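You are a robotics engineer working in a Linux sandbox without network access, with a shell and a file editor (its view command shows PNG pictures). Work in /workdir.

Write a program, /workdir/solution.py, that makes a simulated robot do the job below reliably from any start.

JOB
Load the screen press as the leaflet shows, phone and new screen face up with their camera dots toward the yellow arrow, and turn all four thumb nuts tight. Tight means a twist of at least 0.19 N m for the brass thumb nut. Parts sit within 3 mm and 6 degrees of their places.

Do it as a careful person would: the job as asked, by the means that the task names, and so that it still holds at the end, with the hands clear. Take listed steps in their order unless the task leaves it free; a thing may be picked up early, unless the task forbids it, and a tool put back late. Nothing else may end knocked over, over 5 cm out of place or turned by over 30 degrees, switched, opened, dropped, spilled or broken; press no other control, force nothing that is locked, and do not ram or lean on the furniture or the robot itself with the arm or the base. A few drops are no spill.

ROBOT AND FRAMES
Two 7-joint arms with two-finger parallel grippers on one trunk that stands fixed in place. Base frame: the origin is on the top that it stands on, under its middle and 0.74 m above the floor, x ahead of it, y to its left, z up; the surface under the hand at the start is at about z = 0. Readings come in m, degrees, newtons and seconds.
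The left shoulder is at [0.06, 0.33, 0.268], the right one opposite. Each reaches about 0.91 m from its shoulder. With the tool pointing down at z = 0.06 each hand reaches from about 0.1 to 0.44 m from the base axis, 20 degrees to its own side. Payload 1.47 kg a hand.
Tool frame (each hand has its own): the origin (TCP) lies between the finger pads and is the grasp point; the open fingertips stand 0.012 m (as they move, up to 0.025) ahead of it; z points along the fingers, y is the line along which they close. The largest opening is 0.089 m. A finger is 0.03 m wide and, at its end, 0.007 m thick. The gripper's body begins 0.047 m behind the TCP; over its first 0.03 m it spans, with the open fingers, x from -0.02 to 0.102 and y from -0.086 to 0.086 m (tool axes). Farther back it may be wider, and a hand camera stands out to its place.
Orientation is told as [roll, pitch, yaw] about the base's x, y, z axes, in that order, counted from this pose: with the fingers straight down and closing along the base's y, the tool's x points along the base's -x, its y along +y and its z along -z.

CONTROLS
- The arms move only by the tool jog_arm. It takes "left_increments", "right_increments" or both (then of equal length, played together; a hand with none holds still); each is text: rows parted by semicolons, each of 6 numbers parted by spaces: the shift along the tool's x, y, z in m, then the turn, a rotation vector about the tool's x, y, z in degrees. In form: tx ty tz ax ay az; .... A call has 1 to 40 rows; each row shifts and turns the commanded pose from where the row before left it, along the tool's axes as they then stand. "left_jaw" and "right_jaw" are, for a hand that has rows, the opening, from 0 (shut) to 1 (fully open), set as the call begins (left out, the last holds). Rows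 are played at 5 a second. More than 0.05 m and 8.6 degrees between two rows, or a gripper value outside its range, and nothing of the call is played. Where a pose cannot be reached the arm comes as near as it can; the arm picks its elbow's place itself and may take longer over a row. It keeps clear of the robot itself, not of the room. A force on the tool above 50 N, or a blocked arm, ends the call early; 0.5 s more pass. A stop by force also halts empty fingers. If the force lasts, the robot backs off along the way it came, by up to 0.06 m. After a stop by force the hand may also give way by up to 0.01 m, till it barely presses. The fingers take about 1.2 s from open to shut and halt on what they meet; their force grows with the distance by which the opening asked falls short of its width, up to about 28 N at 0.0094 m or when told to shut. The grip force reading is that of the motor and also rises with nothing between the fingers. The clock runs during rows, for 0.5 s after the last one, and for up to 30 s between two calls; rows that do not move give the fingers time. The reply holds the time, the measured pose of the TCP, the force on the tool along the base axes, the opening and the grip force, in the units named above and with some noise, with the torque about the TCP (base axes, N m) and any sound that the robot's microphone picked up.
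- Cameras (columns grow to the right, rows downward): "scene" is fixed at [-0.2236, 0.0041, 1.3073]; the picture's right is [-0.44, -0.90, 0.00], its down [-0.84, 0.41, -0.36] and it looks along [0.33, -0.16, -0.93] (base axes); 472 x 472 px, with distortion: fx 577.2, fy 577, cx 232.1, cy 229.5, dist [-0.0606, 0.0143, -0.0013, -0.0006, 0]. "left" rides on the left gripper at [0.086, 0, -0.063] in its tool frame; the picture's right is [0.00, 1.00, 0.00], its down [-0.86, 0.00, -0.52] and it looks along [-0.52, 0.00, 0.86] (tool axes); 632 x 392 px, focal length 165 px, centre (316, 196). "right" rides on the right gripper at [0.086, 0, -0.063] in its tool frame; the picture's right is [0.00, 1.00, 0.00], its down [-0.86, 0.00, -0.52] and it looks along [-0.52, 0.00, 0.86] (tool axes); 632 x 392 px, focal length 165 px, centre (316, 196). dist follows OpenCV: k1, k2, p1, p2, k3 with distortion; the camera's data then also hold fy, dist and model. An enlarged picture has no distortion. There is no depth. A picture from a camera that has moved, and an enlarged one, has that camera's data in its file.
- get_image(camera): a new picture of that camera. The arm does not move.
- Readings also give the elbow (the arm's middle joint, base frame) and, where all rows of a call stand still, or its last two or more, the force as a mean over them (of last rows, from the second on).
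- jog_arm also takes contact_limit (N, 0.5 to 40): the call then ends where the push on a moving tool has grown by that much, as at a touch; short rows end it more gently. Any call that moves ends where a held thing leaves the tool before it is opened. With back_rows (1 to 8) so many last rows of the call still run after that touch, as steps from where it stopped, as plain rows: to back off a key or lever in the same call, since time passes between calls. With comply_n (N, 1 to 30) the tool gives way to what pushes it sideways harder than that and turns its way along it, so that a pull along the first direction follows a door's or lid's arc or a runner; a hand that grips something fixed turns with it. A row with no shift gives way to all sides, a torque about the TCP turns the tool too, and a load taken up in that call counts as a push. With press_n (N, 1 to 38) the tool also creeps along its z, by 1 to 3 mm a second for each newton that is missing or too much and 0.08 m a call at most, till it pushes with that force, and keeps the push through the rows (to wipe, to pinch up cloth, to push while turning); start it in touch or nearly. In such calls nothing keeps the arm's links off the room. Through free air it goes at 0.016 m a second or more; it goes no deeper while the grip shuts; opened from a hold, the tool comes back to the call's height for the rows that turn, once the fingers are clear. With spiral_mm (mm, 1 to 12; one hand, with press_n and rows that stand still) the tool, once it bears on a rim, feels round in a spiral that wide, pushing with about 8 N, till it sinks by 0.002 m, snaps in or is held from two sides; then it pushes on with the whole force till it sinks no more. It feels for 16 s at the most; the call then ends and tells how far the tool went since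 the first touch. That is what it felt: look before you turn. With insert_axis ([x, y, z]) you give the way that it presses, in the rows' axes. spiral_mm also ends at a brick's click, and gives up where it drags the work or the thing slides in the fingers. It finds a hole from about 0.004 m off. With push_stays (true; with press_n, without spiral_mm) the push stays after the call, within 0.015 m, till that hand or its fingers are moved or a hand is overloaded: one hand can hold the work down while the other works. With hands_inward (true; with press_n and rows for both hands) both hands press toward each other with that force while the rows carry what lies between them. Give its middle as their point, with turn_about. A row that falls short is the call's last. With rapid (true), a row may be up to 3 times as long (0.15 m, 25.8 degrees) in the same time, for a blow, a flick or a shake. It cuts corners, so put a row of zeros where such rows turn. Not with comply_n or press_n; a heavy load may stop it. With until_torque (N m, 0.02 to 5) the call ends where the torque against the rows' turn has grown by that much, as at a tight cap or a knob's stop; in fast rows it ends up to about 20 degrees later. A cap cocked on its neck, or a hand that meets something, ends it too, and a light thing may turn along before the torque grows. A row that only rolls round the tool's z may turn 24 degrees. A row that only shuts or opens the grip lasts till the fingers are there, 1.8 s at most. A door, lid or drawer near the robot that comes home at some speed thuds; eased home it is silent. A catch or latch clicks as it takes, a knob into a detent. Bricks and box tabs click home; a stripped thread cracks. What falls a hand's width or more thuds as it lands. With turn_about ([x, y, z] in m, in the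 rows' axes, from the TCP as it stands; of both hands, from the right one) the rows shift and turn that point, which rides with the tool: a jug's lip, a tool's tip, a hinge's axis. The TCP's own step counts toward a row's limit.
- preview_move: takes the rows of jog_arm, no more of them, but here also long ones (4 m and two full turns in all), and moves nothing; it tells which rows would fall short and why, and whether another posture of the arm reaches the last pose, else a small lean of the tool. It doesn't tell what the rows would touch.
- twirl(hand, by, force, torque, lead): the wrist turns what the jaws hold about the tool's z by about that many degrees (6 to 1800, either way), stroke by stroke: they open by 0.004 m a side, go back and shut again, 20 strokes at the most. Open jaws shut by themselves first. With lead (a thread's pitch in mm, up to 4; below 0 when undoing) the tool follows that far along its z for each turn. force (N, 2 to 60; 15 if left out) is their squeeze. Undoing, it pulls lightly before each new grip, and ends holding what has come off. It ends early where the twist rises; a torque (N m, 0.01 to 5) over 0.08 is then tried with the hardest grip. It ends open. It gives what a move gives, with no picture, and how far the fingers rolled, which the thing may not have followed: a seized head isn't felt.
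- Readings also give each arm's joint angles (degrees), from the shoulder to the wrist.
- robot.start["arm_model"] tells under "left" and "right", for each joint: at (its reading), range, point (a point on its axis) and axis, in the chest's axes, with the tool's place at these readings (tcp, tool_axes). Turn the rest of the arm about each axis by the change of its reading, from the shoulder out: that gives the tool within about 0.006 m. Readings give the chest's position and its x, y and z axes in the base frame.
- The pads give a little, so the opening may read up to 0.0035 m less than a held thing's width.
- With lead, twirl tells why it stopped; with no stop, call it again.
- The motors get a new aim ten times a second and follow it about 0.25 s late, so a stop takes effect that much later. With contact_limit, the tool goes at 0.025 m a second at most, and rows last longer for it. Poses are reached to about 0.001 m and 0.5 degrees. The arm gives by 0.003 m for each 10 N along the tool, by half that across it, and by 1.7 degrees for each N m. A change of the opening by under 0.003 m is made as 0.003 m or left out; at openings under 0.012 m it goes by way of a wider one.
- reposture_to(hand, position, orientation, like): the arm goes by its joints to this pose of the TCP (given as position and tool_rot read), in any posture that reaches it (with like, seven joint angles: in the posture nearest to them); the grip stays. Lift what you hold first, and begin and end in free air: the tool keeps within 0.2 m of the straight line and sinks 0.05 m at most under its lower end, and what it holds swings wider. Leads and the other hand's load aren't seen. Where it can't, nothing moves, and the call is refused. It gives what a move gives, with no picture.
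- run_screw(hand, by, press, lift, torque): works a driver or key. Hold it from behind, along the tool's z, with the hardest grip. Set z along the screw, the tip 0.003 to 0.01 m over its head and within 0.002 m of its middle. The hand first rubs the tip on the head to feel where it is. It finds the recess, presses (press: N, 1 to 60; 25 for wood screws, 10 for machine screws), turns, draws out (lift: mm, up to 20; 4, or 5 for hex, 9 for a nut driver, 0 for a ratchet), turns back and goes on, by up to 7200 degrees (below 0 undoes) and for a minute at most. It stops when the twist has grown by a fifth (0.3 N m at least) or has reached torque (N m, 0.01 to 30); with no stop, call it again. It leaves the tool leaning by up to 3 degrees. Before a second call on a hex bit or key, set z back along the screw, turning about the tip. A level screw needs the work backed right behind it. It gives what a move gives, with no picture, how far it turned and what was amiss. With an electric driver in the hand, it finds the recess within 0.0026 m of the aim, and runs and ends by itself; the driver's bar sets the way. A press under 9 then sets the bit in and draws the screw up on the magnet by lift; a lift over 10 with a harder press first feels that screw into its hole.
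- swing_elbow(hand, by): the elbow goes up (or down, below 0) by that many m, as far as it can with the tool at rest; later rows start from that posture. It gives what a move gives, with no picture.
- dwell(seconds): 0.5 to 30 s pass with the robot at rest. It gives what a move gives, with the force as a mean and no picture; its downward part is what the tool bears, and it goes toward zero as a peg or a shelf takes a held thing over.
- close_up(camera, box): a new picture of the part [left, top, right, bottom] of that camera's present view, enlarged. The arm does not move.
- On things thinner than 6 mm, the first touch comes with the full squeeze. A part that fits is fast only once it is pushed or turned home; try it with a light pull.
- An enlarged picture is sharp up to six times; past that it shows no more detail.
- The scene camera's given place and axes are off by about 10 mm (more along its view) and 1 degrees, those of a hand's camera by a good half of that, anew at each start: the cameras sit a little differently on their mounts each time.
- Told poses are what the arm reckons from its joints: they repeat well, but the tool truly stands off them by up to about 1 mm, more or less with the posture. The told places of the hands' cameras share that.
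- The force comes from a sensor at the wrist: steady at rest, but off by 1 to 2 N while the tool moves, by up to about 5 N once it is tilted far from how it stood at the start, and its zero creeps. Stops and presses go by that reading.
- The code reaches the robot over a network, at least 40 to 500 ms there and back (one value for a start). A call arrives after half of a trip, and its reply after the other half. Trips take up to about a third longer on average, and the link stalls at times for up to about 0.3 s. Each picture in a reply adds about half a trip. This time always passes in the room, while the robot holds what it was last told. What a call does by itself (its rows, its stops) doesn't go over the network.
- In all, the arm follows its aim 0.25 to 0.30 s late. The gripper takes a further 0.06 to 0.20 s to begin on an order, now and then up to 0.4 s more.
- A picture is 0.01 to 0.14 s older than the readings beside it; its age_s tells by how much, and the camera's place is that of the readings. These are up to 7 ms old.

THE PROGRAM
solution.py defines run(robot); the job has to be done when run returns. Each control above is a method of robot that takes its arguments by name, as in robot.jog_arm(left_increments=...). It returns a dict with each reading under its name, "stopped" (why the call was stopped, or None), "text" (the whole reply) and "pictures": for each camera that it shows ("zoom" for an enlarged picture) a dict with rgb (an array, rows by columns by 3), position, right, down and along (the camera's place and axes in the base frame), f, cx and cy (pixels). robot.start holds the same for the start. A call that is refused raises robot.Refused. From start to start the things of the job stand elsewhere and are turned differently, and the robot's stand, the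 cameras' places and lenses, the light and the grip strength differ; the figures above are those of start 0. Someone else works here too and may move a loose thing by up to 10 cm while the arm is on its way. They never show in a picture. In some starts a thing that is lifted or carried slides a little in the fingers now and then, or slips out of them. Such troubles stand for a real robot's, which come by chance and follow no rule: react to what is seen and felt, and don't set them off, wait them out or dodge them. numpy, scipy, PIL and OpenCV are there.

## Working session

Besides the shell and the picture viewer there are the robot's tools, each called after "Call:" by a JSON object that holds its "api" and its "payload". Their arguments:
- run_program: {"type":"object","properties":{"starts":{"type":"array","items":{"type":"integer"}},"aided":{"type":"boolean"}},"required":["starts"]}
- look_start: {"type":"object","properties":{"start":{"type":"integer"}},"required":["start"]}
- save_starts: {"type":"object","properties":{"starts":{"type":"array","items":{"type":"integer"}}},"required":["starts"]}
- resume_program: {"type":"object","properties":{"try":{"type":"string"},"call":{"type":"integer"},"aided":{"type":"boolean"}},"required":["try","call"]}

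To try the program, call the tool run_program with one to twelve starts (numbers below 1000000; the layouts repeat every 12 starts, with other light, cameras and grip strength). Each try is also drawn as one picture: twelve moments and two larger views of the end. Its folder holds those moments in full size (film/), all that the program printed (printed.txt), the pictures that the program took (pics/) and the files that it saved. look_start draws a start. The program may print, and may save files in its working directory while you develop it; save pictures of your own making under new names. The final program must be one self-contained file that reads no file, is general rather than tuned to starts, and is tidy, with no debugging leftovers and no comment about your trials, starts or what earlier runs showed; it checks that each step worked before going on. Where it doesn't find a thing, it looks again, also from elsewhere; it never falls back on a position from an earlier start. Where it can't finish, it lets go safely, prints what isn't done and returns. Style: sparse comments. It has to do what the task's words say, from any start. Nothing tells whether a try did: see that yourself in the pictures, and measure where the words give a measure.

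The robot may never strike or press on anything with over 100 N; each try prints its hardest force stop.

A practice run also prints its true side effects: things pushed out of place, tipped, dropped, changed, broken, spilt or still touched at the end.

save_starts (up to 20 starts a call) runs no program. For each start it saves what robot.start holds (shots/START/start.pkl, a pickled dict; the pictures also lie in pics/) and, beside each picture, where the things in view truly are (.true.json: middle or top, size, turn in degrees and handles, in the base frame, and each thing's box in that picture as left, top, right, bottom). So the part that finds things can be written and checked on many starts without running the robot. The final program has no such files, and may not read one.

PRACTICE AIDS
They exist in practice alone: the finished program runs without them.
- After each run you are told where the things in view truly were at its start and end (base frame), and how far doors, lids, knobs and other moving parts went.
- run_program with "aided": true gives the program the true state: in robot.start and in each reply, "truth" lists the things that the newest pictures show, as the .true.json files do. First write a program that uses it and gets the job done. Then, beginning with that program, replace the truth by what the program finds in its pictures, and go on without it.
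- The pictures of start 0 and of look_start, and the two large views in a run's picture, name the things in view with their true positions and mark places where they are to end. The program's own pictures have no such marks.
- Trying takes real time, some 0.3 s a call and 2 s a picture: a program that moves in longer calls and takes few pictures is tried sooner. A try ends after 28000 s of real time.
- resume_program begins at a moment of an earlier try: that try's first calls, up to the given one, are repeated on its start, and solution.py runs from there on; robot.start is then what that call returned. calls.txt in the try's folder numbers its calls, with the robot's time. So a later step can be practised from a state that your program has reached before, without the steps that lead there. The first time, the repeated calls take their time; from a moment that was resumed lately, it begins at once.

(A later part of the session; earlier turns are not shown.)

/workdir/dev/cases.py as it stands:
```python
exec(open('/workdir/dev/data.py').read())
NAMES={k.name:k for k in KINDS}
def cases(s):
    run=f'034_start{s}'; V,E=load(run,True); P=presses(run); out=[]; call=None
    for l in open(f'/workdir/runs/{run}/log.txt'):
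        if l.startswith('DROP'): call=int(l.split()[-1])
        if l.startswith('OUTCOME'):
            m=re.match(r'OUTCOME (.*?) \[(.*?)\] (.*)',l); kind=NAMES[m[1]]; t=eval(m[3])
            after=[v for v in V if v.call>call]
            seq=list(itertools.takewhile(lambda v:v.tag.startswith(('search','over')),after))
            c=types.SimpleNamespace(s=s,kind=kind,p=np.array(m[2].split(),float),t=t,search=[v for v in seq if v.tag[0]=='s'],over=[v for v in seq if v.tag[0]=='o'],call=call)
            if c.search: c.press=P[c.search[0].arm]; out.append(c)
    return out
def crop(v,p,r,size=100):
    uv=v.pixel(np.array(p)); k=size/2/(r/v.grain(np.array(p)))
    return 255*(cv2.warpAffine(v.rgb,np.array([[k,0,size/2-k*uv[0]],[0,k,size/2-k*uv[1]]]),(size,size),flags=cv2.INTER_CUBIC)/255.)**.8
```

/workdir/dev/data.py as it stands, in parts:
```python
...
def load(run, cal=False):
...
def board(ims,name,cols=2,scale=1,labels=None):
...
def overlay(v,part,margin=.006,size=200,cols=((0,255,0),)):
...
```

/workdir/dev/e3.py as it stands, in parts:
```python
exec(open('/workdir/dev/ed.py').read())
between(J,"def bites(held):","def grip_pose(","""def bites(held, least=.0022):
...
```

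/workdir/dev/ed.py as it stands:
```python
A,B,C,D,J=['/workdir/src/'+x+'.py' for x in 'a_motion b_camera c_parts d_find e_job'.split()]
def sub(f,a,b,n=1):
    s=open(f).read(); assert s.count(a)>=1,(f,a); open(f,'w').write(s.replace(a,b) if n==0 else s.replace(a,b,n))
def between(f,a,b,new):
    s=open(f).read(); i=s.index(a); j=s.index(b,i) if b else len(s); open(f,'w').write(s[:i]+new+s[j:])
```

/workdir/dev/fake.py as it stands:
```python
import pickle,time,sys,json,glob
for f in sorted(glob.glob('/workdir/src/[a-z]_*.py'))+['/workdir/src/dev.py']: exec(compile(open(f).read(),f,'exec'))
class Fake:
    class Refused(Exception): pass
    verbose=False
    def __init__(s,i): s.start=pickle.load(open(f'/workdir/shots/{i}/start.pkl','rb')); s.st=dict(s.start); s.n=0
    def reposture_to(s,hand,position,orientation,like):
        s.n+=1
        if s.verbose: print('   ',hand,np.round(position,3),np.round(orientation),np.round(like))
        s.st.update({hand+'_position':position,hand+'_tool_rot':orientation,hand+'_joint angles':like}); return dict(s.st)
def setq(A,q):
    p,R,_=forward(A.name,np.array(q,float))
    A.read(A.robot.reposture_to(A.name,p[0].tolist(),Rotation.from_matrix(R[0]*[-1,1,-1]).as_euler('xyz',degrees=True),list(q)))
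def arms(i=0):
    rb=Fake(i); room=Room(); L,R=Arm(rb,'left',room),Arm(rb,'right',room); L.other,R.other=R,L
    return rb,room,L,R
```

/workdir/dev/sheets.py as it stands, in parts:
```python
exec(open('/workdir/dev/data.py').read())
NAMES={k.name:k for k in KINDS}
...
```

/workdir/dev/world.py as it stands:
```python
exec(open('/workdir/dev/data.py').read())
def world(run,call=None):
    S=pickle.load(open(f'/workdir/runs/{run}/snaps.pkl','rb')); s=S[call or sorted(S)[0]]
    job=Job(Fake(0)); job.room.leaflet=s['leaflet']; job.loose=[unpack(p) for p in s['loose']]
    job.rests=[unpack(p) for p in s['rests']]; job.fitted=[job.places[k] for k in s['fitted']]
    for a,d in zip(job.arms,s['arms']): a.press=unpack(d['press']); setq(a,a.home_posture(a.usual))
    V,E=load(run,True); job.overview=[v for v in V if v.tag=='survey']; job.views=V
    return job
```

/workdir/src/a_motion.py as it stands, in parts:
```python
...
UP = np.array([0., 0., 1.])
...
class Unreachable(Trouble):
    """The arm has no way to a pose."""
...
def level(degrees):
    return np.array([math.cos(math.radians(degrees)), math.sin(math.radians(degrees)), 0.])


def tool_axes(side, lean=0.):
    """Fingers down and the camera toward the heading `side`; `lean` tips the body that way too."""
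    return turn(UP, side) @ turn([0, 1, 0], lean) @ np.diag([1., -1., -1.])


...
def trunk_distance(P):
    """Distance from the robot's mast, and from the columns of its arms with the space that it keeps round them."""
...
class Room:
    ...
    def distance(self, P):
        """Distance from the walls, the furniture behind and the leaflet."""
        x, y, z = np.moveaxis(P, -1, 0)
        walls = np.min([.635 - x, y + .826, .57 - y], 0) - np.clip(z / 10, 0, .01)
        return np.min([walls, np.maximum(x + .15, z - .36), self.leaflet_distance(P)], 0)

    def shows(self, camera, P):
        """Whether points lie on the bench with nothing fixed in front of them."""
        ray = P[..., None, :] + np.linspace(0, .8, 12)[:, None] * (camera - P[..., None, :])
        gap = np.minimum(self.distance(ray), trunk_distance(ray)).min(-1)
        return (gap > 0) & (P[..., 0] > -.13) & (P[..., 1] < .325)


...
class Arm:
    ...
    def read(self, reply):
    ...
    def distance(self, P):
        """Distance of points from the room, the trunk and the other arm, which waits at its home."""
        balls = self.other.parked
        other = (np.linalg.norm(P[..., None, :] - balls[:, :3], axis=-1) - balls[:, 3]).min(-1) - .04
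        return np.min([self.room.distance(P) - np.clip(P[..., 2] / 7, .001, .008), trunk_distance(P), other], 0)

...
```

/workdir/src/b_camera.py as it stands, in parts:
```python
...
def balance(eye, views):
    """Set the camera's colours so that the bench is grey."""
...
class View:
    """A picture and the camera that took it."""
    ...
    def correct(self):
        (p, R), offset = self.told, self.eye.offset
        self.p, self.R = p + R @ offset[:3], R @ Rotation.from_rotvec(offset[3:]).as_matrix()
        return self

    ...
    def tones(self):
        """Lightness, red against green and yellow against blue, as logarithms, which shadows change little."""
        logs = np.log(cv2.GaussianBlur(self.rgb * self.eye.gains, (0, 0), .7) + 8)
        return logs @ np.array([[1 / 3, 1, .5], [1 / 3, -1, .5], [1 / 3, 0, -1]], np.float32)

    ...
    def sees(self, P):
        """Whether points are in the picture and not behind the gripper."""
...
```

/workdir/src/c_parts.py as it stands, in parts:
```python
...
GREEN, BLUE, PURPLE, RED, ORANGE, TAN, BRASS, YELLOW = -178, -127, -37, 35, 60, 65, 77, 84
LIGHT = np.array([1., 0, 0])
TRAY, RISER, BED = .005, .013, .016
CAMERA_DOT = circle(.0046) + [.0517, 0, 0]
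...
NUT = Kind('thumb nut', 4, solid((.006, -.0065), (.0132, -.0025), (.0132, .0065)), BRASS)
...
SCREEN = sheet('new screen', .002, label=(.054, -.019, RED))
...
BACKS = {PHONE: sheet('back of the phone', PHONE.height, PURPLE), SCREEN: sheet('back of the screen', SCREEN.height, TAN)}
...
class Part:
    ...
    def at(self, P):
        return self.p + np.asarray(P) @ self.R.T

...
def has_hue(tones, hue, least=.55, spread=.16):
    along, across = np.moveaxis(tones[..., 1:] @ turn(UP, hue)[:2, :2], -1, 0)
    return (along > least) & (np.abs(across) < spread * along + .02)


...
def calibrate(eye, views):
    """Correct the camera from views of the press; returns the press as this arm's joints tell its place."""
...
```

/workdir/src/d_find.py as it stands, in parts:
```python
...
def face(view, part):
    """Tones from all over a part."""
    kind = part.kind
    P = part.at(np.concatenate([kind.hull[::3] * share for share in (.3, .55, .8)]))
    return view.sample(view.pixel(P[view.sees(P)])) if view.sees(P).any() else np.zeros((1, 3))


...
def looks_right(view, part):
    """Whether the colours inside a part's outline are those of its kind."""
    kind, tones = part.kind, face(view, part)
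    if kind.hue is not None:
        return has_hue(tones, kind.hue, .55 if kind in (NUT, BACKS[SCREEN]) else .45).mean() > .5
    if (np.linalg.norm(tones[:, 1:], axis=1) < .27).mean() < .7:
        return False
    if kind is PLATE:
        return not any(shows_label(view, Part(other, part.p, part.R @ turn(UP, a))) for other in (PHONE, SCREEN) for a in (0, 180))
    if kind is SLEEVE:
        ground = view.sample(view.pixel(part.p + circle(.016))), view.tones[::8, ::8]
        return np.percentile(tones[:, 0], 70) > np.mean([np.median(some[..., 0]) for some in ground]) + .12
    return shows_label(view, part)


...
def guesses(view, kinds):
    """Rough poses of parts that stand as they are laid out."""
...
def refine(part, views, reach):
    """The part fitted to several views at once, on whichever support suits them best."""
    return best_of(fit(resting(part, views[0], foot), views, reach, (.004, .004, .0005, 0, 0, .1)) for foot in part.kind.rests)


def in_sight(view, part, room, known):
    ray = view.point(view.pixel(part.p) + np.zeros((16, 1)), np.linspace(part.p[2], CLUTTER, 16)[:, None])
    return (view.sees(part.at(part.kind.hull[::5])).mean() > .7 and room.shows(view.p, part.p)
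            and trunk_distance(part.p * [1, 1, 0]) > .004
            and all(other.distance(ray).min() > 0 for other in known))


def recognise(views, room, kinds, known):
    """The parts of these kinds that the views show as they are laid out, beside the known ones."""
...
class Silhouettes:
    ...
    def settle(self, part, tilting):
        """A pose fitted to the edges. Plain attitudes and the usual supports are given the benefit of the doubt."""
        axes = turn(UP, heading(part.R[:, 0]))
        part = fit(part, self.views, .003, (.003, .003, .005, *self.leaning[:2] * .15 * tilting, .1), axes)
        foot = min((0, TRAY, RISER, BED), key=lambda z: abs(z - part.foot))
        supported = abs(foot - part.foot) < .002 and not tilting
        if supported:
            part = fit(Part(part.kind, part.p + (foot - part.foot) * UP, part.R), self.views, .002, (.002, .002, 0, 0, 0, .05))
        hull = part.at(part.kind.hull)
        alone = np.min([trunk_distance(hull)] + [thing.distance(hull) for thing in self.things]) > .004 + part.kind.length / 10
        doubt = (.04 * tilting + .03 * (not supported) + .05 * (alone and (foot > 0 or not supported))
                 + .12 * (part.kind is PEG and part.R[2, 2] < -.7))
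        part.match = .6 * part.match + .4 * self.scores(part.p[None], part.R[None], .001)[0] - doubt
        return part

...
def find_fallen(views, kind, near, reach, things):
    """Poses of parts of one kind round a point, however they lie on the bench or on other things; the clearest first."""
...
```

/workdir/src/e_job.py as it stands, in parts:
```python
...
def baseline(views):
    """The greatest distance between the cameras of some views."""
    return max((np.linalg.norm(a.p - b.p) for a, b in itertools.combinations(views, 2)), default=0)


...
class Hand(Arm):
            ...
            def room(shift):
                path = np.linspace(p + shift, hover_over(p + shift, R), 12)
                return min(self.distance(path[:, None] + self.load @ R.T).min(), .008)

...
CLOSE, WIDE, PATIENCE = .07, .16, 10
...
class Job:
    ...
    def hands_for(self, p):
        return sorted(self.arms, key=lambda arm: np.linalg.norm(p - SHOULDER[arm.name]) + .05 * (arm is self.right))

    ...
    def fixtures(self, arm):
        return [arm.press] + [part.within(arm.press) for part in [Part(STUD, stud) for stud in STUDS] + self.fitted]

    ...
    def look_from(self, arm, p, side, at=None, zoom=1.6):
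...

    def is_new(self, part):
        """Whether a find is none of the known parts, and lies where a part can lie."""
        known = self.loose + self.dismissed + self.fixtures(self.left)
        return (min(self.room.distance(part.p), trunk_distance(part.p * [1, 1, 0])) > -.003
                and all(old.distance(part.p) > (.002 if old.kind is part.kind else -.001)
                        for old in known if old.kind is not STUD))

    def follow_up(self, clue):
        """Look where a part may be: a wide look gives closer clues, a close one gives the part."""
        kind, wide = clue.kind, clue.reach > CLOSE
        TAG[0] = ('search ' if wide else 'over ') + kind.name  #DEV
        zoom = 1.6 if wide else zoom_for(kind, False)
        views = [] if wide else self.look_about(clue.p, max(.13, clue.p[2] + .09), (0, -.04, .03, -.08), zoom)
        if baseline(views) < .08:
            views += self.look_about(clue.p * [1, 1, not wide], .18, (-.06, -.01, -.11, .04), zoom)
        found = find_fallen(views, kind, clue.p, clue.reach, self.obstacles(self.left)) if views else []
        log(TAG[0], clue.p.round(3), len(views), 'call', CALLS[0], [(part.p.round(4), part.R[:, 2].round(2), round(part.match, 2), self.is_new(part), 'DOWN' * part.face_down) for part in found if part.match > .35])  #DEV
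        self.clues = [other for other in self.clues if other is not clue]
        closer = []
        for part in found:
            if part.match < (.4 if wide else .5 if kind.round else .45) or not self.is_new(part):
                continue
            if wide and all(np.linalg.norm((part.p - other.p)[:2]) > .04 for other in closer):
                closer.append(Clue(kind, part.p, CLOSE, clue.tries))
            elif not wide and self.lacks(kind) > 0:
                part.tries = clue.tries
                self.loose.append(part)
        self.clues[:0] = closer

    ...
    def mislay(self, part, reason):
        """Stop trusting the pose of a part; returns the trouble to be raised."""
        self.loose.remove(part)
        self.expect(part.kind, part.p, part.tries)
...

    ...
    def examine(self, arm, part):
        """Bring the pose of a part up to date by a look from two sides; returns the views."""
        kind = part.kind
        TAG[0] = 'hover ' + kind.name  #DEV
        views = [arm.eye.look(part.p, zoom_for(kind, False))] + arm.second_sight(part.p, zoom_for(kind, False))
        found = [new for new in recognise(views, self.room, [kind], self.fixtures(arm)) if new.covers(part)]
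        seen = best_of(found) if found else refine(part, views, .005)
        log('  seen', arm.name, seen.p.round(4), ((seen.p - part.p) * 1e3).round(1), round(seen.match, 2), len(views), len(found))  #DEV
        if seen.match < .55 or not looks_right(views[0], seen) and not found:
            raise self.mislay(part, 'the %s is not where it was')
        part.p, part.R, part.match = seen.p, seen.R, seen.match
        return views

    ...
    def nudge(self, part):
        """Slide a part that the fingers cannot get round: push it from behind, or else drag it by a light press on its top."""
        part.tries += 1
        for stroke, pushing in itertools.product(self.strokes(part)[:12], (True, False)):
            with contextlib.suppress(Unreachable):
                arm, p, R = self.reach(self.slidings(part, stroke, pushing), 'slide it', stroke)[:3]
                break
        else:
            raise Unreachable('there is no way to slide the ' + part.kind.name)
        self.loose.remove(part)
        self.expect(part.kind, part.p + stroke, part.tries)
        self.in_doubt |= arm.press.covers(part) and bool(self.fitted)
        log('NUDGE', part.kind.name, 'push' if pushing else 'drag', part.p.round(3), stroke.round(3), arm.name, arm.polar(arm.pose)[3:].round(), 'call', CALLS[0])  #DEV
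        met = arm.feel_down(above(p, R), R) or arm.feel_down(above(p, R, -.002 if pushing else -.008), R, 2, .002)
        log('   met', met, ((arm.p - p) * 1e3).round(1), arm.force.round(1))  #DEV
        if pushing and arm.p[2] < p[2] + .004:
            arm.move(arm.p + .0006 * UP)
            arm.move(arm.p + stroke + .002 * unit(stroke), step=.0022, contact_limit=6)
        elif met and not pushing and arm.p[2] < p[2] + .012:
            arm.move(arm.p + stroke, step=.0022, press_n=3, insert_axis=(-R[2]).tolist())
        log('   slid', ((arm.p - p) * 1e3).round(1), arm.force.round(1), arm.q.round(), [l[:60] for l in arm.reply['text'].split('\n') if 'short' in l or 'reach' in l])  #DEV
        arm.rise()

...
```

```bash
cd /workdir && head -5 runs/046_start304/calls.txt; wc -l runs/046_start304/calls.txt; tail -12 runs/046_start304/calls.txt; ls runs/046_start304/pics/*.png | wc -l; grep -c close_up runs/046_start304/calls.txt; python - <<'E'
import glob,json,re,numpy as np
from PIL import Image
F=sorted(glob.glob('/workdir/runs/046_start304/pics/*_zoom.json'),key=lambda f:int(re.findall(r'(\d+)_zoom',f)[0]))
for f in F[-8:]:
    j=json.load(open(f)); print(f[-14:],{k:(np.round(v,3).tolist() if not isinstance(v,str) else v) for k,v in j.items() if k in('position','along','camera','f')})
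ims=[Image.open(f[:-4]+'png').convert('RGB') for f in F[-4:]]
W=Image.new('RGB',(ims[0].width*2,ims[0].height*2))
for k,i in enumerate(ims): W.paste(i,(ims[0].width*(k%2),ims[0].height*(k//2)))
W.save('/workdir/v/a.png')
E
```

```text
1 0.8 s preview_move
2 3.1 s jog_arm
3 3.3 s preview_move
4 9.0 s jog_arm
5 9.2 s close_up
876 runs/046_start304/calls.txt
865 1722.3 s preview_move
866 1725.4 s jog_arm
867 1725.6 s close_up
868 1726.0 s preview_move
869 1726.2 s preview_move
870 1726.5 s preview_move
871 1726.7 s preview_move
872 1730.4 s jog_arm
873 1731.5 s reposture_to
874 1731.7 s preview_move
875 1732.0 s preview_move
876 1732.2 s preview_move
142
139
/880_zoom.json {'position': [0.272, -0.14, 0.202], 'along': [-0.508, 0.093, -0.856], 'f': 396.5}
/883_zoom.json {'position': [0.187, -0.21, 0.202], 'along': [0.001, 0.518, -0.856], 'f': 396.7}
/888_zoom.json {'position': [0.255, -0.181, 0.197], 'along': [-0.394, 0.33, -0.858], 'f': 462.8}
/889_zoom.json {'position': [0.255, -0.181, 0.197], 'along': [-0.394, 0.33, -0.858], 'f': 462.8}
/915_zoom.json {'position': [0.206, -0.209, 0.196], 'along': [-0.111, 0.498, -0.86], 'f': 396.7}
/921_zoom.json {'position': [0.042, -0.495, 0.23], 'along': [0.002, 0.406, -0.914], 'f': 396.5}
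/924_zoom.json {'position': [0.127, -0.535, 0.172], 'along': [-0.511, 0.645, -0.568], 'f': 396.7}
/936_zoom.json {'position': [0.038, -0.433, 0.24], 'along': [-0.073, -0.514, -0.854], 'f': 396.7}
```

View /workdir/v/a.png

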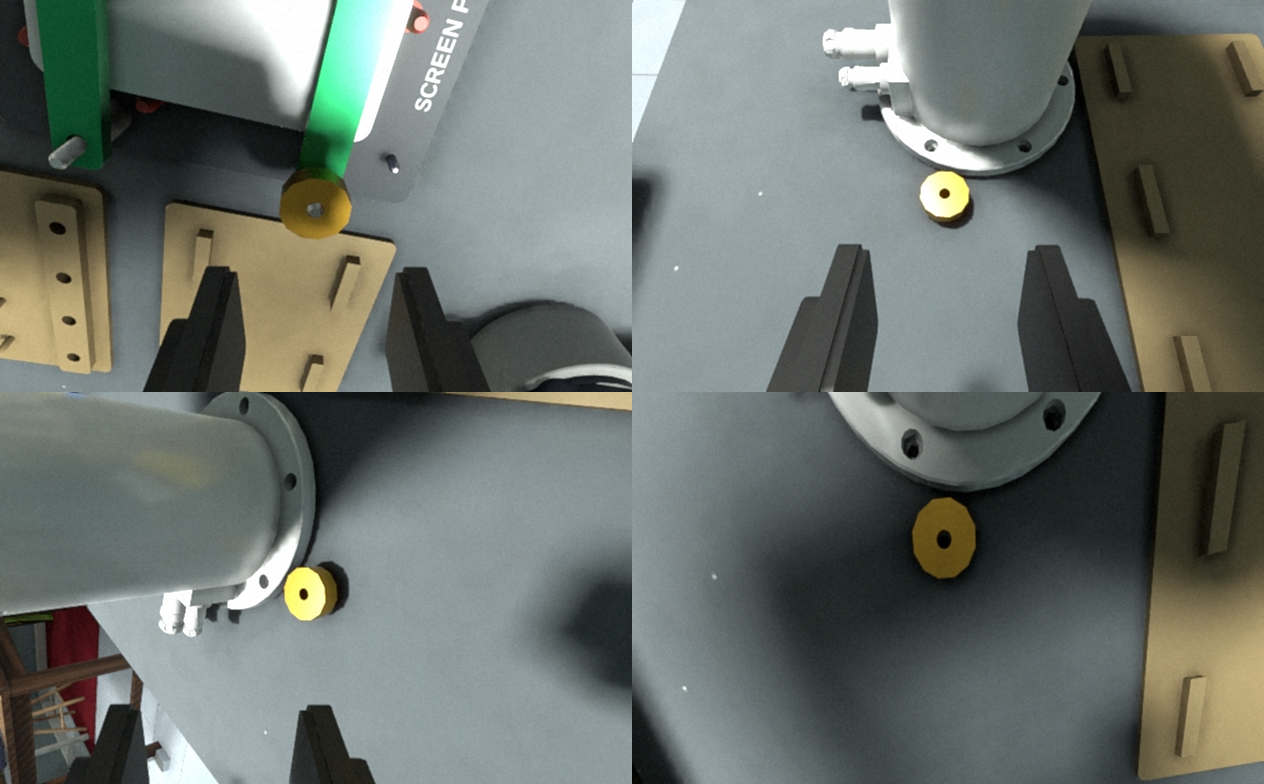

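```bash
cd /workdir && cat runs/046_start304/pics/921_zoom.json; cat > dev/replay.py <<'E'
exec(open('/workdir/dev/data.py').read())
def replay(run, arm='right'):
    """Views from a final run's pics; calibrated from the first press views."""
    F=sorted(glob.glob(f'/workdir/runs/{run}/pics/*_zoom.json'),key=lambda f:int(re.findall(r'(\d+)_zoom',f)[0]))
    job=Job(Fake(0)); V={}
    for f in F:
        j=json.load(open(f)); n=int(re.findall(r'(\d+)_zoom',f)[0])
        pic=dict(j,rgb=np.array(Image.open(f[:-4]+'png').convert('RGB')))
        V[n]=pic
    return job,V
E
python - <<'E'
exec(open('/workdir/dev/replay.py').read())
job,P=replay('046_start304')
for n in sorted(P)[:26]: print(n,np.round(P[n]['position'],3),round(P[n]['f']),P[n].get('camera'),P[n].get('of'))
E
```

```text
{"position": [0.0416, -0.4947, 0.2301], "right": [1.0, 0.0029, 0.0038], "down": [0.0042, -0.9137, -0.4065], "along": [0.0023, 0.4065, -0.9137], "f": 396.5, "cx": 313.4, "cy": 169.4, "age_s": 0.023}6 [ 0.368 -0.08   0.262] 264 None None
9 [0.438 0.141 0.262] 264 None None
13 [0.238 0.121 0.262] 264 None None
17 [ 0.179 -0.068  0.224] 298 None None
20 [ 0.123 -0.198  0.182] 298 None None
24 [ 0.219 -0.231  0.224] 298 None None
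27 [ 0.212 -0.229  0.184] 298 None None
31 [ 0.302 -0.272  0.223] 298 None None
34 [ 0.356 -0.142  0.183] 298 None None
38 [ 0.262 -0.108  0.223] 298 None None
41 [ 0.269 -0.11   0.183] 298 None None
52 [ 0.447 -0.542  0.261] 264 None None
55 [ 0.276 -0.521  0.263] 264 None None
60 [ 0.367 -0.27   0.262] 264 None None
64 [ 0.217 -0.161  0.261] 264 None None
68 [ 0.261 -0.114  0.185] 297 None None
71 [ 0.173 -0.073  0.223] 298 None None
75 [ 0.119 -0.2    0.183] 298 None None
78 [ 0.212 -0.234  0.224] 298 None None
82 [ 0.205 -0.23   0.183] 297 None None
85 [ 0.295 -0.274  0.222] 298 None None
89 [ 0.348 -0.145  0.183] 298 None None
92 [ 0.253 -0.112  0.223] 298 None None
97 [ 0.465 -0.148  0.186] 396 None None
100 [ 0.394 -0.232  0.187] 397 None None
105 [ 0.4   -0.233  0.129] 595 None None
```

```bash
cd /workdir && cat > dev/t71.py <<'E'
exec(open('/workdir/dev/replay.py').read())
job,P=replay('046_start304')
arm=job.right; e=arm.eye
S=[View(P[n],e) for n in (52,55,60,64)]; balance(e,S)
arm.press=job.left.press=calibrate(e,[View(P[n],e) for n in (68,71,75,78,82,85,89,92)]); print(LOG[-1], e.gains)
for v in S: v.correct()
L=recognise(S,job.room,[NUT],job.fixtures(arm)); print([(p.p.round(4),round(p.match,2)) for p in L])
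part=min(L,key=lambda p:np.linalg.norm(p.p[:2]-[.04,-.409]))
arm.opening=.039
V=[View(P[n],e) for n in (921,924)]
for v in V:
    print('guesses',[(g.p.round(4),in_sight(v,g,job.room,job.fixtures(arm)),v.sees(g.at(g.kind.hull[::5])).mean(),job.room.shows(v.p,g.p)) for g in guesses(v,[NUT])])
    t=face(v,part); print('hue',np.degrees(np.arctan2(t[:,2],t[:,1])).round().tolist(),np.hypot(t[:,1],t[:,2]).round(2).tolist(), looks_right(v,part))
print([(p.p,p.match) for p in recognise(V,job.room,[NUT],job.fixtures(arm))])
s=refine(part,V,.005); print(s.p,s.match,[looks_right(v,s) for v in V])
W=[View(P[936],e)]
for vs in (W,V,V+W):
  for k in range(2): print(len(vs),[(p.p.round(4),p.R[:,2].round(2),round(p.match,2)) for p in find_fallen(vs,NUT,part.p,CLOSE,job.fixtures(arm))][:3])
board([overlay(v,s,size=300) for v in V+W],'a',3)
E
python dev/t71.py
```

```text
calibrated right 32 [-0.7 -0.5 14.9] [ 0.31 -0.05 -0.16] [ 0.233  -0.1735  0.016 ] -0.1 [-0.05  0.05] rms 0.23 [1.0639 0.9715 0.967 ]
[(array([ 0.0801, -0.504 ,  0.0064]), np.float64(0.93)), (array([ 0.0411, -0.4095,  0.0064]), np.float64(0.87)), (array([ 0.3724, -0.2173,  0.0064]), np.float64(0.85)), (array([ 0.4374, -0.5731,  0.0115]), np.float64(0.84))]
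guesses [(array([ 0.0476, -0.4105,  0.0065]), True, np.float64(1.0), np.True_)]
hue [75.0, 72.0, 72.0, 73.0, 74.0, 75.0, 74.0, 72.0, 73.0, 66.0, 64.0, 72.0, 76.0, 79.0, 77.0, 75.0, 73.0, 68.0, 67.0, 73.0, 77.0, 79.0, 79.0, 75.0, 75.0, 66.0, 66.0, 71.0, 76.0, 78.0, 75.0, 72.0, 68.0, 43.0, 45.0, 69.0, 78.0, 80.0, 81.0, 78.0, 70.0, 48.0, 49.0, 71.0, 79.0, 81.0, 81.0, 79.0, 72.0, 56.0, 58.0, 71.0, 76.0, 79.0, 77.0, 75.0, 63.0, 28.0, 32.0, 69.0, 80.0, 83.0, 82.0, 79.0, 67.0, 29.0, 31.0, 68.0, 81.0, 83.0, 83.0, 80.0] [1.909999966621399, 0.8799999952316284, 0.3799999952316284, 0.33000001311302185, 0.4099999964237213, 0.7699999809265137, 1.899999976158142, 1.7100000381469727, 0.5600000023841858, 0.23000000417232513, 0.20999999344348907, 0.2800000011920929, 0.3799999952316284, 0.4699999988079071, 0.6299999952316284, 0.9900000095367432, 0.38999998569488525, 0.25, 0.23999999463558197, 0.30000001192092896, 0.4000000059604645, 0.49000000953674316, 0.5, 0.4300000071525574, 1.350000023841858, 0.25, 0.2199999988079071, 0.2800000011920929, 0.36000001430511475, 0.4300000071525574, 1.1100000143051147, 1.6799999475479126, 0.23000000417232513, 0.11999999731779099, 0.11999999731779099, 0.25, 0.4399999976158142, 0.5600000023841858, 0.550000011920929, 0.41999998688697815, 0.25999999046325684, 0.12999999523162842, 0.12999999523162842, 0.25999999046325684, 0.44999998807907104, 0.5899999737739563, 0.5699999928474426, 0.44999998807907104, 0.4099999964237213, 0.1599999964237213, 0.17000000178813934, 0.25999999046325684, 0.3799999952316284, 0.46000000834465027, 0.5799999833106995, 1.7100000381469727, 0.1899999976158142, 0.10000000149011612, 0.10000000149011612, 0.25, 0.49000000953674316, 0.6800000071525574, 0.6600000262260437, 0.4699999988079071, 0.23000000417232513, 0.10000000149011612, 0.10000000149011612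, 0.23999999463558197, 0.5299999713897705, 0.7200000286102295, 0.7099999785423279, 0.5099999904632568] False
guesses [(array([-0.2562,  0.0818,  0.0065]), np.False_, np.float64(1.0), np.False_), (array([ 0.0415, -0.4088,  0.0065]), True, np.float64(1.0), np.True_)]
hue [80.0, 80.0, 79.0, 79.0, 79.0, 80.0, 81.0, 81.0, 65.0, 79.0, 79.0, 78.0, 79.0, 81.0, 82.0, 81.0, 63.0, 74.0, 80.0, 79.0, 80.0, 82.0, 82.0, 80.0, 80.0, 79.0, 78.0, 77.0, 77.0, 79.0, 81.0, 81.0, 66.0, 80.0, 77.0, 75.0, 77.0, 80.0, 82.0, 83.0, 83.0, 82.0, 80.0, 78.0, 79.0, 82.0, 83.0, 84.0, 80.0, 78.0, 76.0, 76.0, 76.0, 78.0, 81.0, 81.0, 82.0, 81.0, 75.0, 75.0, 75.0, 74.0, 83.0, 84.0, 84.0, 83.0, 79.0, 76.0, 78.0, 83.0, 84.0, 83.0] [0.5299999713897705, 0.5099999904632568, 0.4699999988079071, 0.46000000834465027, 0.4699999988079071, 0.5099999904632568, 0.5400000214576721, 0.550000011920929, 1.75, 0.5299999713897705, 0.46000000834465027, 0.41999998688697815, 0.4699999988079071, 0.5400000214576721, 0.6100000143051147, 0.6299999952316284, 1.7000000476837158, 1.2400000095367432, 0.5099999904632568, 0.47999998927116394, 0.5099999904632568, 0.6000000238418579, 0.6600000262260437, 0.8100000023841858, 0.5299999713897705, 0.47999998927116394, 0.4099999964237213, 0.3799999952316284, 0.41999998688697815, 0.4699999988079071, 0.5400000214576721, 0.5699999928474426, 1.7200000286102295, 0.5199999809265137, 0.3799999952316284, 0.3400000035762787, 0.4099999964237213, 0.5299999713897705, 0.6700000166893005, 0.7200000286102295, 0.7900000214576721, 0.6399999856948853, 0.49000000953674316, 0.41999998688697815, 0.47999998927116394, 0.6399999856948853, 0.7900000214576721, 0.8199999928474426, 0.5299999713897705, 0.4399999976158142, 0.3499999940395355, 0.4000000059604645, 0.41999998688697815, 0.4699999988079071, 0.5400000214576721, 0.5799999833106995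, 0.6899999976158142, 0.5400000214576721, 0.3499999940395355, 1.090000033378601, 1.0299999713897705, 0.8899999856948853, 0.7400000095367432, 0.800000011920929, 0.8600000143051147, 0.6800000071525574, 0.4699999988079071, 0.3700000047683716, 0.4399999976158142, 0.6800000071525574, 0.8700000047683716, 0.8799999952316284] False
[]
[ 0.041  -0.4107  0.0061] 0.668733037732313 [np.False_, np.False_]
1 [(array([ 0.0408, -0.4115,  0.0195]), array([0., 0., 1.]), np.float64(0.91)), (array([ 0.0408, -0.4115,  0.0195]), array([0., 0., 1.]), np.float64(0.89)), (array([ 0.0409, -0.4112,  0.0173]), array([0., 0., 1.]), np.float64(0.89))]
1 [(array([ 0.0409, -0.4111,  0.0171]), array([0., 0., 1.]), np.float64(0.89)), (array([ 0.0409, -0.4112,  0.0173]), array([0., 0., 1.]), np.float64(0.89)), (array([ 0.0409, -0.4112,  0.0173]), array([0., 0., 1.]), np.float64(0.89))]
2 [(array([ 0.0411, -0.4109,  0.0065]), array([0., 0., 1.]), np.float64(0.63)), (array([ 0.0411, -0.4109,  0.0065]), array([0., 0., 1.]), np.float64(0.63)), (array([ 0.0411, -0.4108,  0.0065]), array([0., 0., 1.]), np.float64(0.63))]
2 [(array([ 0.0411, -0.4109,  0.0065]), array([0., 0., 1.]), np.float64(0.63)), (array([ 0.0411, -0.4109,  0.0065]), array([0., 0., 1.]), np.float64(0.63)), (array([ 0.0411, -0.4108,  0.0065]), array([0., 0., 1.]), np.float64(0.61))]
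3 [(array([ 0.0411, -0.4097,  0.0065]), array([0., 0., 1.]), np.float64(0.57)), (array([ 0.0411, -0.4097,  0.0065]), array([0., 0., 1.]), np.float64(0.56)), (array([ 0.0411, -0.4097,  0.0065]), array([0., 0., 1.]), np.float64(0.56))]
3 [(array([ 0.0411, -0.4097,  0.0065]), array([0., 0., 1.]), np.float64(0.57)), (array([ 0.0411, -0.4097,  0.0065]), array([0., 0., 1.]), np.float64(0.56)), (array([ 0.0411, -0.4097,  0.0065]), array([0., 0., 1.]), np.float64(0.56))]
```

```bash
cd /workdir && cp -r src old/src_046 && cat dev/sil.py | head -60; ls -la dev/t6[3-5].py dev/cases.py; head -40 dev/t64.py; cat >> dev/t71.py <<'E'
for v in V+W:
    t=face(v,part); print(np.c_[t[:,0],np.hypot(t[:,1],t[:,2])][::6].round(2).tolist())
E
python dev/t71.py | tail -3
```

```text
class Silhouettes:
    """A search for parts of one kind in any pose, by how well their outlines enclose their colour in several views."""
    WAYS = circle(1, count=12)[:, :2].astype(np.float32)

    def __init__(self, views, kind):
        self.views, self.kind, self.random = views, kind, np.random.default_rng(0)
        self.hull = kind.hull[::2] if kind.round else kind.hull[np.arange(32) % 4 % 3 == 0]
        self.masks = [self.mask(view) for view in views]

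    def mask(self, view):
        """For each pixel 1 where it has the part's colour, -1 where it has not, and 0 where that cannot be told."""
        light = view.tones[..., 0]
        if self.kind is SLEEVE:
            ground = cv2.medianBlur((light * 40).astype(np.uint8), int(.03 / view.grain(view.point(view.centre, 0))) * 2 + 1) / 40
            mask = np.clip((light - ground - .2) / .1, -1, 1 - 2 * (np.linalg.norm(view.tones[..., 1:], axis=2) > .25))
        else:
            mask = np.where(has_hue(view.tones, self.kind.hue, .45), 1, -1 * (view.rgb.min(2) < 240))
        return (mask * view.sees(view.point(np.dstack(np.indices(light.shape)[::-1]) + 0., .01))).astype(np.float32)

    def scores(self, P, R, margin):
        total, corners = np.zeros(len(P)), P[:, None] + self.hull @ R.transpose(0, 2, 1)
        for view, mask in zip(self.views, self.masks):
            uv = view.pixel(corners).astype(np.float32)
            uv = np.take_along_axis(uv, (uv @ self.WAYS.T).argmax(1)[..., None], 1)
            sides = np.roll(uv, -1, 1) - uv
            lengths = np.linalg.norm(sides, axis=2) + 1e-6
            outward = (sides[..., ::-1] * [1, -1] * (margin / view.grain(P)[:, None] / lengths)[..., None]).astype(np.float32)
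            inside, outside = (sum(cv2.remap(mask, uv + t * sides + s * outward, None, cv2.INTER_LINEAR)
                                   for t in (.12, .37, .63, .88)) / 4 for s in (-1, 1))
            total += ((.65 * inside - .35 * outside) * lengths).sum(1) / lengths.sum(1)
        return total / len(self.views) + 50 * np.minimum(corners[..., 2].min(1) + .002, 0)

    def seeds(self, near, reach):
        """Random places round a point that have the part's colour in two views."""
        P = self.random.uniform([-reach, -reach, .002], [reach, reach, .045], (600, 1000, 3)) + near * [1, 1, 0]
        votes = sum(cv2.remap(cv2.blur(mask, (5, 5)), view.pixel(P).astype(np.float32), None, cv2.INTER_NEAREST) > 0
                    for view, mask in zip(self.views, self.masks))
        return self.random.permutation(np.repeat(P[votes >= min(2, len(self.views))], 8, 0))[:6000]

    def climb(self, P, R, tilting):
        """The best pose near some seeds, by ever finer random steps."""
        size, random = self.kind.width ** .5 * .03, self.random
        for step in .68 ** np.arange(7):
            chosen, steps = np.arange(300) % len(P), random.uniform(0, step, (300, 1)) * (np.arange(300)[:, None] >= len(P))
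            spin = random.normal(0, [.3 * tilting, .3 * tilting, .4 if self.kind.round else .15], (300, 3)) * steps
            P, R = P[chosen] + random.normal(0, size, (300, 3)) * [1, 1, 2] * steps, Rotation.from_rotvec(spin).as_matrix() @ R[chosen]
            scores = self.scores(P, R, .0008 + size * step / 2)
            best = np.argsort(-scores)[:10]
            P, R = P[best], R[best]
        return Part(self.kind, P[0], R[0])

    def settle(self, part, tilting):
        """A pose fitted to the edges. Plain attitudes and the usual supports are given the benefit of the doubt."""
        part = fit(part, self.views, .003, (.003, .003, .005, .15 * tilting, .15 * tilting, .1))
        foot = min((0, TRAY, RISER, BED), key=lambda z: abs(z - part.foot))
        supported = abs(foot - part.foot) < .002 and not tilting
        if supported:
            part = fit(Part(part.kind, part.p + (foot - part.foot) * UP, part.R), self.views, .002, (.002, .002, 0, 0, 0, .05))
        part.match = .6 * part.match + .4 * self.scores(part.p[None], part.R[None], .001)[0] - .04 * tilting - .03 * (not supported)
        return part
-rw-r--r-- 1 agent agent 1026 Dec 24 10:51 dev/cases.py
-rw-r--r-- 1 agent agent  915 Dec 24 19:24 dev/t63.py
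-rw-r--r-- 1 agent agent  603 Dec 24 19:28 dev/t64.py
-rw-r--r-- 1 agent agent  635 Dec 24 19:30 dev/t65.py
exec(open('dev/data.py').read())
for s,pairs in ((136,((961,979),)),(112,((770,776),(770,802),(1024,1039)))):
    V,E=load(f'044_start{s}',True)
    for v in V: v.correct()
    for a,b in pairs:
        vs=[v for v in V if v.tag.startswith('over th') and b-30<v.call<=b][-(1 if s==136 else 2):]+[v for v in V if v.tag.startswith('search th') and v.call<=a][-3:]
        for rep in range(2):
            f=find_fallen(vs,NUT,np.array([.041,-.409,.01] if s==136 else [.078,-.415,.01]),.07,[])
            print(s,b,round(baseline(vs),2),[(q.p.round(4),q.R[:,2].round(1),round(q.match,2)) for q in f[:3]])
[[3.5399999618530273, 1.909999966621399], [3.450000047683716, 1.899999976158142], [5.460000038146973, 0.3799999952316284], [5.5, 0.23999999463558197], [3.950000047683716, 1.350000023841858], [4.380000114440918, 1.1100000143051147], [5.440000057220459, 0.4399999976158142], [5.550000190734863, 0.12999999523162842], [5.130000114440918, 0.4099999964237213], [5.289999961853027, 0.5799999833106995], [5.429999828338623, 0.49000000953674316], [5.570000171661377, 0.10000000149011612]]
[[5.409999847412109, 0.5299999713897705], [5.409999847412109, 0.5400000214576721], [5.429999828338623, 0.4699999988079071], [5.420000076293945, 0.5099999904632568], [5.409999847412109, 0.5299999713897705], [5.400000095367432, 0.5400000214576721], [5.440000057220459, 0.4099999964237213], [5.429999828338623, 0.49000000953674316], [5.400000095367432, 0.5299999713897705], [5.409999847412109, 0.5400000214576721], [4.25, 1.0299999713897705], [5.429999828338623, 0.4699999988079071]]
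[[2.190000057220459, 0.07000000029802322], [2.180000066757202, 0.10000000149011612], [4.199999809265137, 1.2000000476837158], [4.179999828338623, 1.159999966621399], [3.1700000762939453, 0.9700000286102295], [3.009999990463257, 0.6100000143051147], [4.210000038146973, 1.2000000476837158], [4.170000076293945, 1.2200000286102295], [4.260000228881836, 1.0800000429153442], [4.159999847412109, 1.0399999618530273], [4.150000095367432, 1.2300000190734863], [4.150000095367432, 1.2000000476837158]]
```

```bash
cd /workdir && python - <<'E'
exec(open('/workdir/dev/ed.py').read())
sub(D,"""    if kind.hue is not None:
        return has_hue(tones, kind.hue, .55 if kind in (NUT, BACKS[SCREEN]) else .45).mean() > .5
""","""    if kind.hue is not None:
        least = {NUT: np.where(tones[:, 0] > GLARE, .15, .55), BACKS[SCREEN]: .55}.get(kind, .45)
        return has_hue(tones, kind.hue, least).mean() > .5
""")
sub(C,"LIGHT = np.array([1., 0, 0])\n","LIGHT, GLARE = np.array([1., 0, 0]), 5.35\n")
sub(J,"""        if seen.match < .55 or not looks_right(views[0], seen) and not found:""",
"""        if seen.match < .55 or not any(looks_right(view, seen) for view in views) and not found:""")
sub(J,'''    def is_new(self, part):''','''    def look_across(self, p, views, zoom):
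        """Add views of a point from any side that has room, for where a hand cannot get above it."""
        for arm, bearing, askew in itertools.product(self.hands_for(p), 30 * self.random.permutation(12), (120, -120)):
            spot = np.r_[p[:2], .18] + .13 * level(bearing)
            camera = spot + tool_axes(bearing + askew) @ arm.eye.place
            if len(views) < 3 and self.room.shows(camera, p) and all(np.linalg.norm(view.p - camera) > .08 for view in views):
                views += self.look_from(arm, spot, bearing + askew, p, zoom)

    def is_new(self, part):''')
sub(J,"""(-.06, -.01, -.11, .04), zoom)
""","""(-.06, -.01, -.11, .04), zoom)
        if baseline(views) < .08:
            self.look_across(clue.p * [1, 1, not wide], views, zoom)
""")
sub(J,"""            raise Unreachable('there is no way to slide the ' + part.kind.name)""",
"""            self.blocked = []
            raise self.mislay(part, 'there is no way to slide the %s')""")
sub(D,"""        hull = part.at(part.kind.hull)
        alone = np.min([trunk_distance(hull)] + [thing.distance(hull) for thing in self.things]) > .004 + part.kind.length / 10
""","""        base = part.p[None] * [1, 1, 0] + part.foot * UP if part.kind.round and not tilting else part.at(part.kind.hull)
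        alone = np.min([trunk_distance(base)] + [thing.distance(base) for thing in self.things]) > .004 + part.kind.length / 10
""")
E
python dev/t71.py | cut -c1-300 | grep -v '^hue' | head -14; cat dev/mild.py; cat dev/t65.py
```

```text
calibrated right 32 [-0.7 -0.5 14.9] [ 0.31 -0.05 -0.16] [ 0.233  -0.1735  0.016 ] -0.1 [-0.05  0.05] rms 0.23 [1.0639 0.9715 0.967 ]
[(array([ 0.0801, -0.504 ,  0.0064]), np.float64(0.93)), (array([ 0.0411, -0.4095,  0.0064]), np.float64(0.87)), (array([ 0.3724, -0.2173,  0.0064]), np.float64(0.85)), (array([ 0.4374, -0.5731,  0.0115]), np.float64(0.84))]
guesses [(array([ 0.0476, -0.4105,  0.0065]), True, np.float64(1.0), np.True_)]
guesses [(array([-0.2562,  0.0818,  0.0065]), np.False_, np.float64(1.0), np.False_), (array([ 0.0415, -0.4088,  0.0065]), True, np.float64(1.0), np.True_)]
[(array([ 0.041 , -0.4107,  0.0061]), np.float64(0.662031749525054))]
[ 0.041  -0.4107  0.0061] 0.668733037732313 [np.True_, np.True_]
1 [(array([ 0.0409, -0.4113,  0.0222]), array([ 0.03,  0.08, -1.  ]), np.float64(0.88)), (array([ 0.0412, -0.4109,  0.0171]), array([-0.06, -0.04,  1.  ]), np.float64(0.87)), (array([ 0.0409, -0.4113,  0.0219]), array([ 0.03,  0.08, -1.  ]), np.float64(0.86))]
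1 [(array([ 0.0409, -0.4113,  0.0219]), array([ 0.03,  0.08, -1.  ]), np.float64(0.88)), (array([ 0.0407, -0.411 ,  0.0174]), array([ 0.04, -0.04,  1.  ]), np.float64(0.86)), (array([ 0.0409, -0.4112,  0.0174]), array([0., 0., 1.]), np.float64(0.84))]
2 [(array([ 0.0411, -0.4109,  0.0065]), array([0., 0., 1.]), np.float64(0.63)), (array([ 0.0411, -0.4109,  0.0065]), array([0., 0., 1.]), np.float64(0.63)), (array([ 0.041 , -0.4109,  0.0065]), array([0., 0., 1.]), np.float64(0.63))]
2 [(array([ 0.0411, -0.4109,  0.0065]), array([0., 0., 1.]), np.float64(0.63)), (array([ 0.0411, -0.4109,  0.0065]), array([0., 0., 1.]), np.float64(0.63)), (array([ 0.0411, -0.4109,  0.0065]), array([0., 0., 1.]), np.float64(0.63))]
3 [(array([ 0.0411, -0.4097,  0.0065]), array([0., 0., 1.]), np.float64(0.57)), (array([ 0.0411, -0.4097,  0.0065]), array([0., 0., 1.]), np.float64(0.56)), (array([ 0.0411, -0.4097,  0.0065]), array([0., 0., 1.]), np.float64(0.56))]
3 [(array([ 0.0411, -0.4097,  0.0065]), array([0., 0., 1.]), np.float64(0.57)), (array([ 0.0411, -0.4097,  0.0065]), array([0., 0., 1.]), np.float64(0.56)), (array([ 0.0411, -0.4097,  0.0065]), array([0., 0., 1.]), np.float64(0.56))]
[[3.5399999618530273, 1.909999966621399], [3.450000047683716, 1.899999976158142], [5.460000038146973, 0.3799999952316284], [5.5, 0.23999999463558197], [3.950000047683716, 1.350000023841858], [4.380000114440918, 1.1100000143051147], [5.440000057220459, 0.4399999976158142], [5.550000190734863, 0.12999
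[[5.409999847412109, 0.5299999713897705], [5.409999847412109, 0.5400000214576721], [5.429999828338623, 0.4699999988079071], [5.420000076293945, 0.5099999904632568], [5.409999847412109, 0.5299999713897705], [5.400000095367432, 0.5400000214576721], [5.440000057220459, 0.4099999964237213], [5.429999828

RNG, DROP = [None], [None]
_pick, _follow, _follow_up, _search, _advance, _run = Job.pick, Arm.follow, Job.follow_up, Job.search, Job.advance, run
def let_fall(arm, places=(), axes=()):
    jaw = arm.jaw
    log('DROP', arm.held.kind.name, arm.p.round(3), 'call', CALLS[0])
    _follow(arm, places, axes, 4, **{arm.name + '_jaw': (arm.opening + .012) / OPEN}); arm.grip(jaw)
    arm.reply['stopped'] = 'forced drop'
def pick(self, part, place):
    if RNG[0] is None: RNG[0] = np.random.default_rng(int(self.robot.start['pictures'].get('scene', dict(rgb=np.ones(1)))['rgb'].sum()))
    DROP[0] = None
    arm = _pick(self, part, place)
    if place and not getattr(place, 'dropped', False) and not part.astray:
        place.dropped = True
        if part.kind in BACKS and RNG[0].random() < .03:
            log('FLIP', part.kind.name); self.set_aside(self.turn_over(arm)); raise Trouble('forced flip')
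        if RNG[0].random() < {PEG: .03, SLEEVE: .05, NUT: .1, TOKEN: .1, BAR: .18}.get(part.kind, .16):
            u = RNG[0].random()
            if u < .12: let_fall(arm); raise Trouble('forced drop')
            DROP[0] = RNG[0].random() if u < .9 else 1.
    return arm
def follow(self, places, axes, rest=1, **o):
    if self.held and DROP[0] is not None and len(places) > 2 and not o and min(p[2] for p in places) > .11:
        n = max(1, round(DROP[0] * len(places))); DROP[0] = None
        _follow(self, places[:n], axes[:n], 0); let_fall(self, places[n:n + 2], axes[n:n + 2]); return self.reply
    return _follow(self, places, axes, rest, **o)
def follow_up(self, clue):
    _follow_up(self, clue)
    T = self.hands_for(clue.p)[0].eye.truth or []
    log('  truth', [(t['centre'], t['tilt']) for t in T if clue.kind.name.split()[-1] in t['name'] and np.abs((t['centre'] - clue.p)[:2]).max() < clue.reach])
def search(self, kind):
    if self.searches[kind] > 1:
        log('GIVEN UP', kind.name); print('GIVEN UP', kind.name)
        self.searches[kind] = 0
        gone = [p for p in self.todo if p.kind is kind][-1]
        self.places.remove(gone)
        if kind in SHEETS:
            for p in self.todo:
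                if p.kind in (*SHEETS, BAR, NUT): p.p[2] -= kind.height * (p.kind in SHEETS)
    else:
        _search(self, kind); self.clues = self.clues[:6]
def advance(self):
    if CALLS[0] > 2000: raise Hopeless('cap')
    if self.todo: _advance(self)
def run(robot):
    if 'truth' in robot.start:
        HARNESS.append(1)
        Job.pick, Arm.follow, Job.follow_up, Job.search, Job.advance = pick, follow, follow_up, search, advance
    _run(robot)
exec(open('dev/world.py').read())
job=world('044_start136',979); job.loose=[]; job.rests=[]
for kind,side in ((NUT,'right'),(SLEEVE,'right'),(SLEEVE,'left')):
  for r in (.066+kind.width/2,.088,.1):
    out=[]
    for b in (range(-150,151,30) if side=='right' else range(-150,1,30)):
        part=standing(kind,SHOULDER[side]+r*level(b)); job.loose=[part]
        if job.left.press.distance(part.p)<.015: continue
        w=next(job.grip_plans(part,None),None)
        out.append(f'{b}:'+('--' if w is None else f'{w.arm.name[0]}{math.degrees(math.acos(-w.R[2,2])):.0f}'))
    print(kind.name,side,round(r,3),' '.join(out),flush=True)
```

```bash
cd /workdir && cp old/src_046/d_find.py /tmp/d_old.py && python - <<'E'
exec(open('/workdir/dev/ed.py').read())
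sub(D,"""        base = part.p[None] * [1, 1, 0] + part.foot * UP if part.kind.round and not tilting else part.at(part.kind.hull)
        alone = np.min([trunk_distance(base)] + [thing.distance(base) for thing in self.things]) > .004 + part.kind.length / 10
""","""        hull = part.at(part.kind.hull)
        alone = np.min([trunk_distance(hull)] + [thing.distance(hull) for thing in self.things]) > .004 + part.kind.length / 10
""")
E
nproc; time timeout 500 python dev/t65.py
```

```text
2
thumb nut right 0.079 -150:-- -120:r55 -90:r55 -60:r55 -30:r55 0:l55 30:-- 60:-- 90:-- 120:-- 150:--
thumb nut right 0.088 -150:-- -120:r42 -90:r42 -60:r42 -30:r42 0:r42 30:r28 60:r42 90:l28 120:r28 150:--
thumb nut right 0.1 -150:-- -120:r20 -90:r20 -60:r20 -30:r20 0:r20 30:r20 60:-- 90:r20 120:r28 150:--
real	8m20.029s
user	8m19.829s
sys	0m0.309s
```

```bash
cd /workdir && grep -h -B3 -A1 -E "TROUBLE the .* (is not where it was|has moved)" runs/04[45]_start*/log.txt runs/0{39,40}_start*/log.txt | grep -E '^(over|search)' | head -0; python - <<'E'
import glob,re
# where did moved parts go?
for f in sorted(glob.glob('/workdir/runs/0[34]*_start*/log.txt')):
    L=open(f).read().split('\n')
    for i,l in enumerate(L):
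        if re.match(r'TROUBLE the .* (is not where it was|has moved)',l):
            src=[x for x in L[max(0,i-6):i] if ' try ' in x]
            nxt=[x for x in L[i:i+14] if ' try ' in x]
            if src and nxt:
                a=re.findall(r'\[([^\]]*)\]',src[-1]); b=re.findall(r'\[([^\]]*)\]',nxt[0])
                print(f.split('/')[3],src[-1].split('[')[0],a[0],'->',nxt[0].split('[')[0],b[0])
E
```

```text
036_start78 white sleeve   0.424 -0.317  0.012 -> white sleeve   0.425 -0.219  0.012
036_start78 white sleeve   0.239 -0.007  0.012 -> white sleeve  0.244 0.008 0.007
036_start81 thumb nut   0.423 -0.518  0.012 -> thumb nut   0.414 -0.461  0.006
037_start84 white sleeve  0.41  0.13  0.012 -> white sleeve  0.418 0.04  0.012
037_start86 white sleeve   0.373 -0.219  0.016 -> white sleeve  0.405 0.066 0.012
037_start92 thumb nut   0.293 -0.481  0.011 -> thumb nut   0.285 -0.486  0.009
037_start93 thumb nut   0.423 -0.517  0.012 -> thumb nut   0.443 -0.604  0.007
039_start202 white sleeve   0.078 -0.023  0.013 -> white sleeve   0.077 -0.023  0.012
039_start205 white sleeve   0.387 -0.189  0.013 -> white sleeve   0.349 -0.249  0.012
039_start209 white sleeve   0.411 -0.289  0.012 -> white sleeve   0.391 -0.242  0.013
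040_start212 cross bar   0.311 -0.322  0.016 -> cross bar   0.309 -0.354  0.016
040_start218 white sleeve  0.143 0.259 0.012 -> white sleeve  0.143 0.258 0.017
040_start219 cross bar   0.297 -0.334  0.016 -> cross bar   0.313 -0.335  0.013
040_start220 cross bar   0.32  -0.329  0.017 -> cross bar   0.362 -0.325  0.017
040_start221 white sleeve   0.391 -0.243  0.01  -> white sleeve   0.41  -0.318  0.012
044_start101 white sleeve   0.39  -0.239  0.016 -> white sleeve   0.404 -0.163  0.012
044_start106 white sleeve   0.075 -0.023  0.011 -> white sleeve  0.405 0.085 0.013
044_start106 white sleeve  0.405 0.085 0.013 -> white sleeve  0.04  0.109 0.011
044_start112 thumb nut   0.078 -0.502  0.006 -> thumb nut   0.078 -0.416  0.019
044_start124 thumb nut   0.438 -0.571  0.011 -> thumb nut   0.348 -0.594  0.006
045_start226 white sleeve   0.075 -0.022  0.012 -> white sleeve   0.076 -0.022  0.012
045_start226 thumb nut   0.399 -0.522  0.012 -> thumb nut   0.463 -0.573  0.006
045_start227 white sleeve  0.271 0.162 0.012 -> white sleeve  0.197 0.162 0.012
045_start232 white sleeve  -0.001 -0.093  0.011 -> white sleeve  -0.057 -0.093  0.012
045_start233 thumb nut   0.454 -0.407  0.006 -> thumb nut   0.452 -0.466  0.006
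045_start234 white sleeve  0.405 0.09  0.012 -> white sleeve   0.396 -0.007  0.012
045_start235 white sleeve   0.083 -0.024  0.013 -> white sleeve   0.083 -0.025  0.012
```

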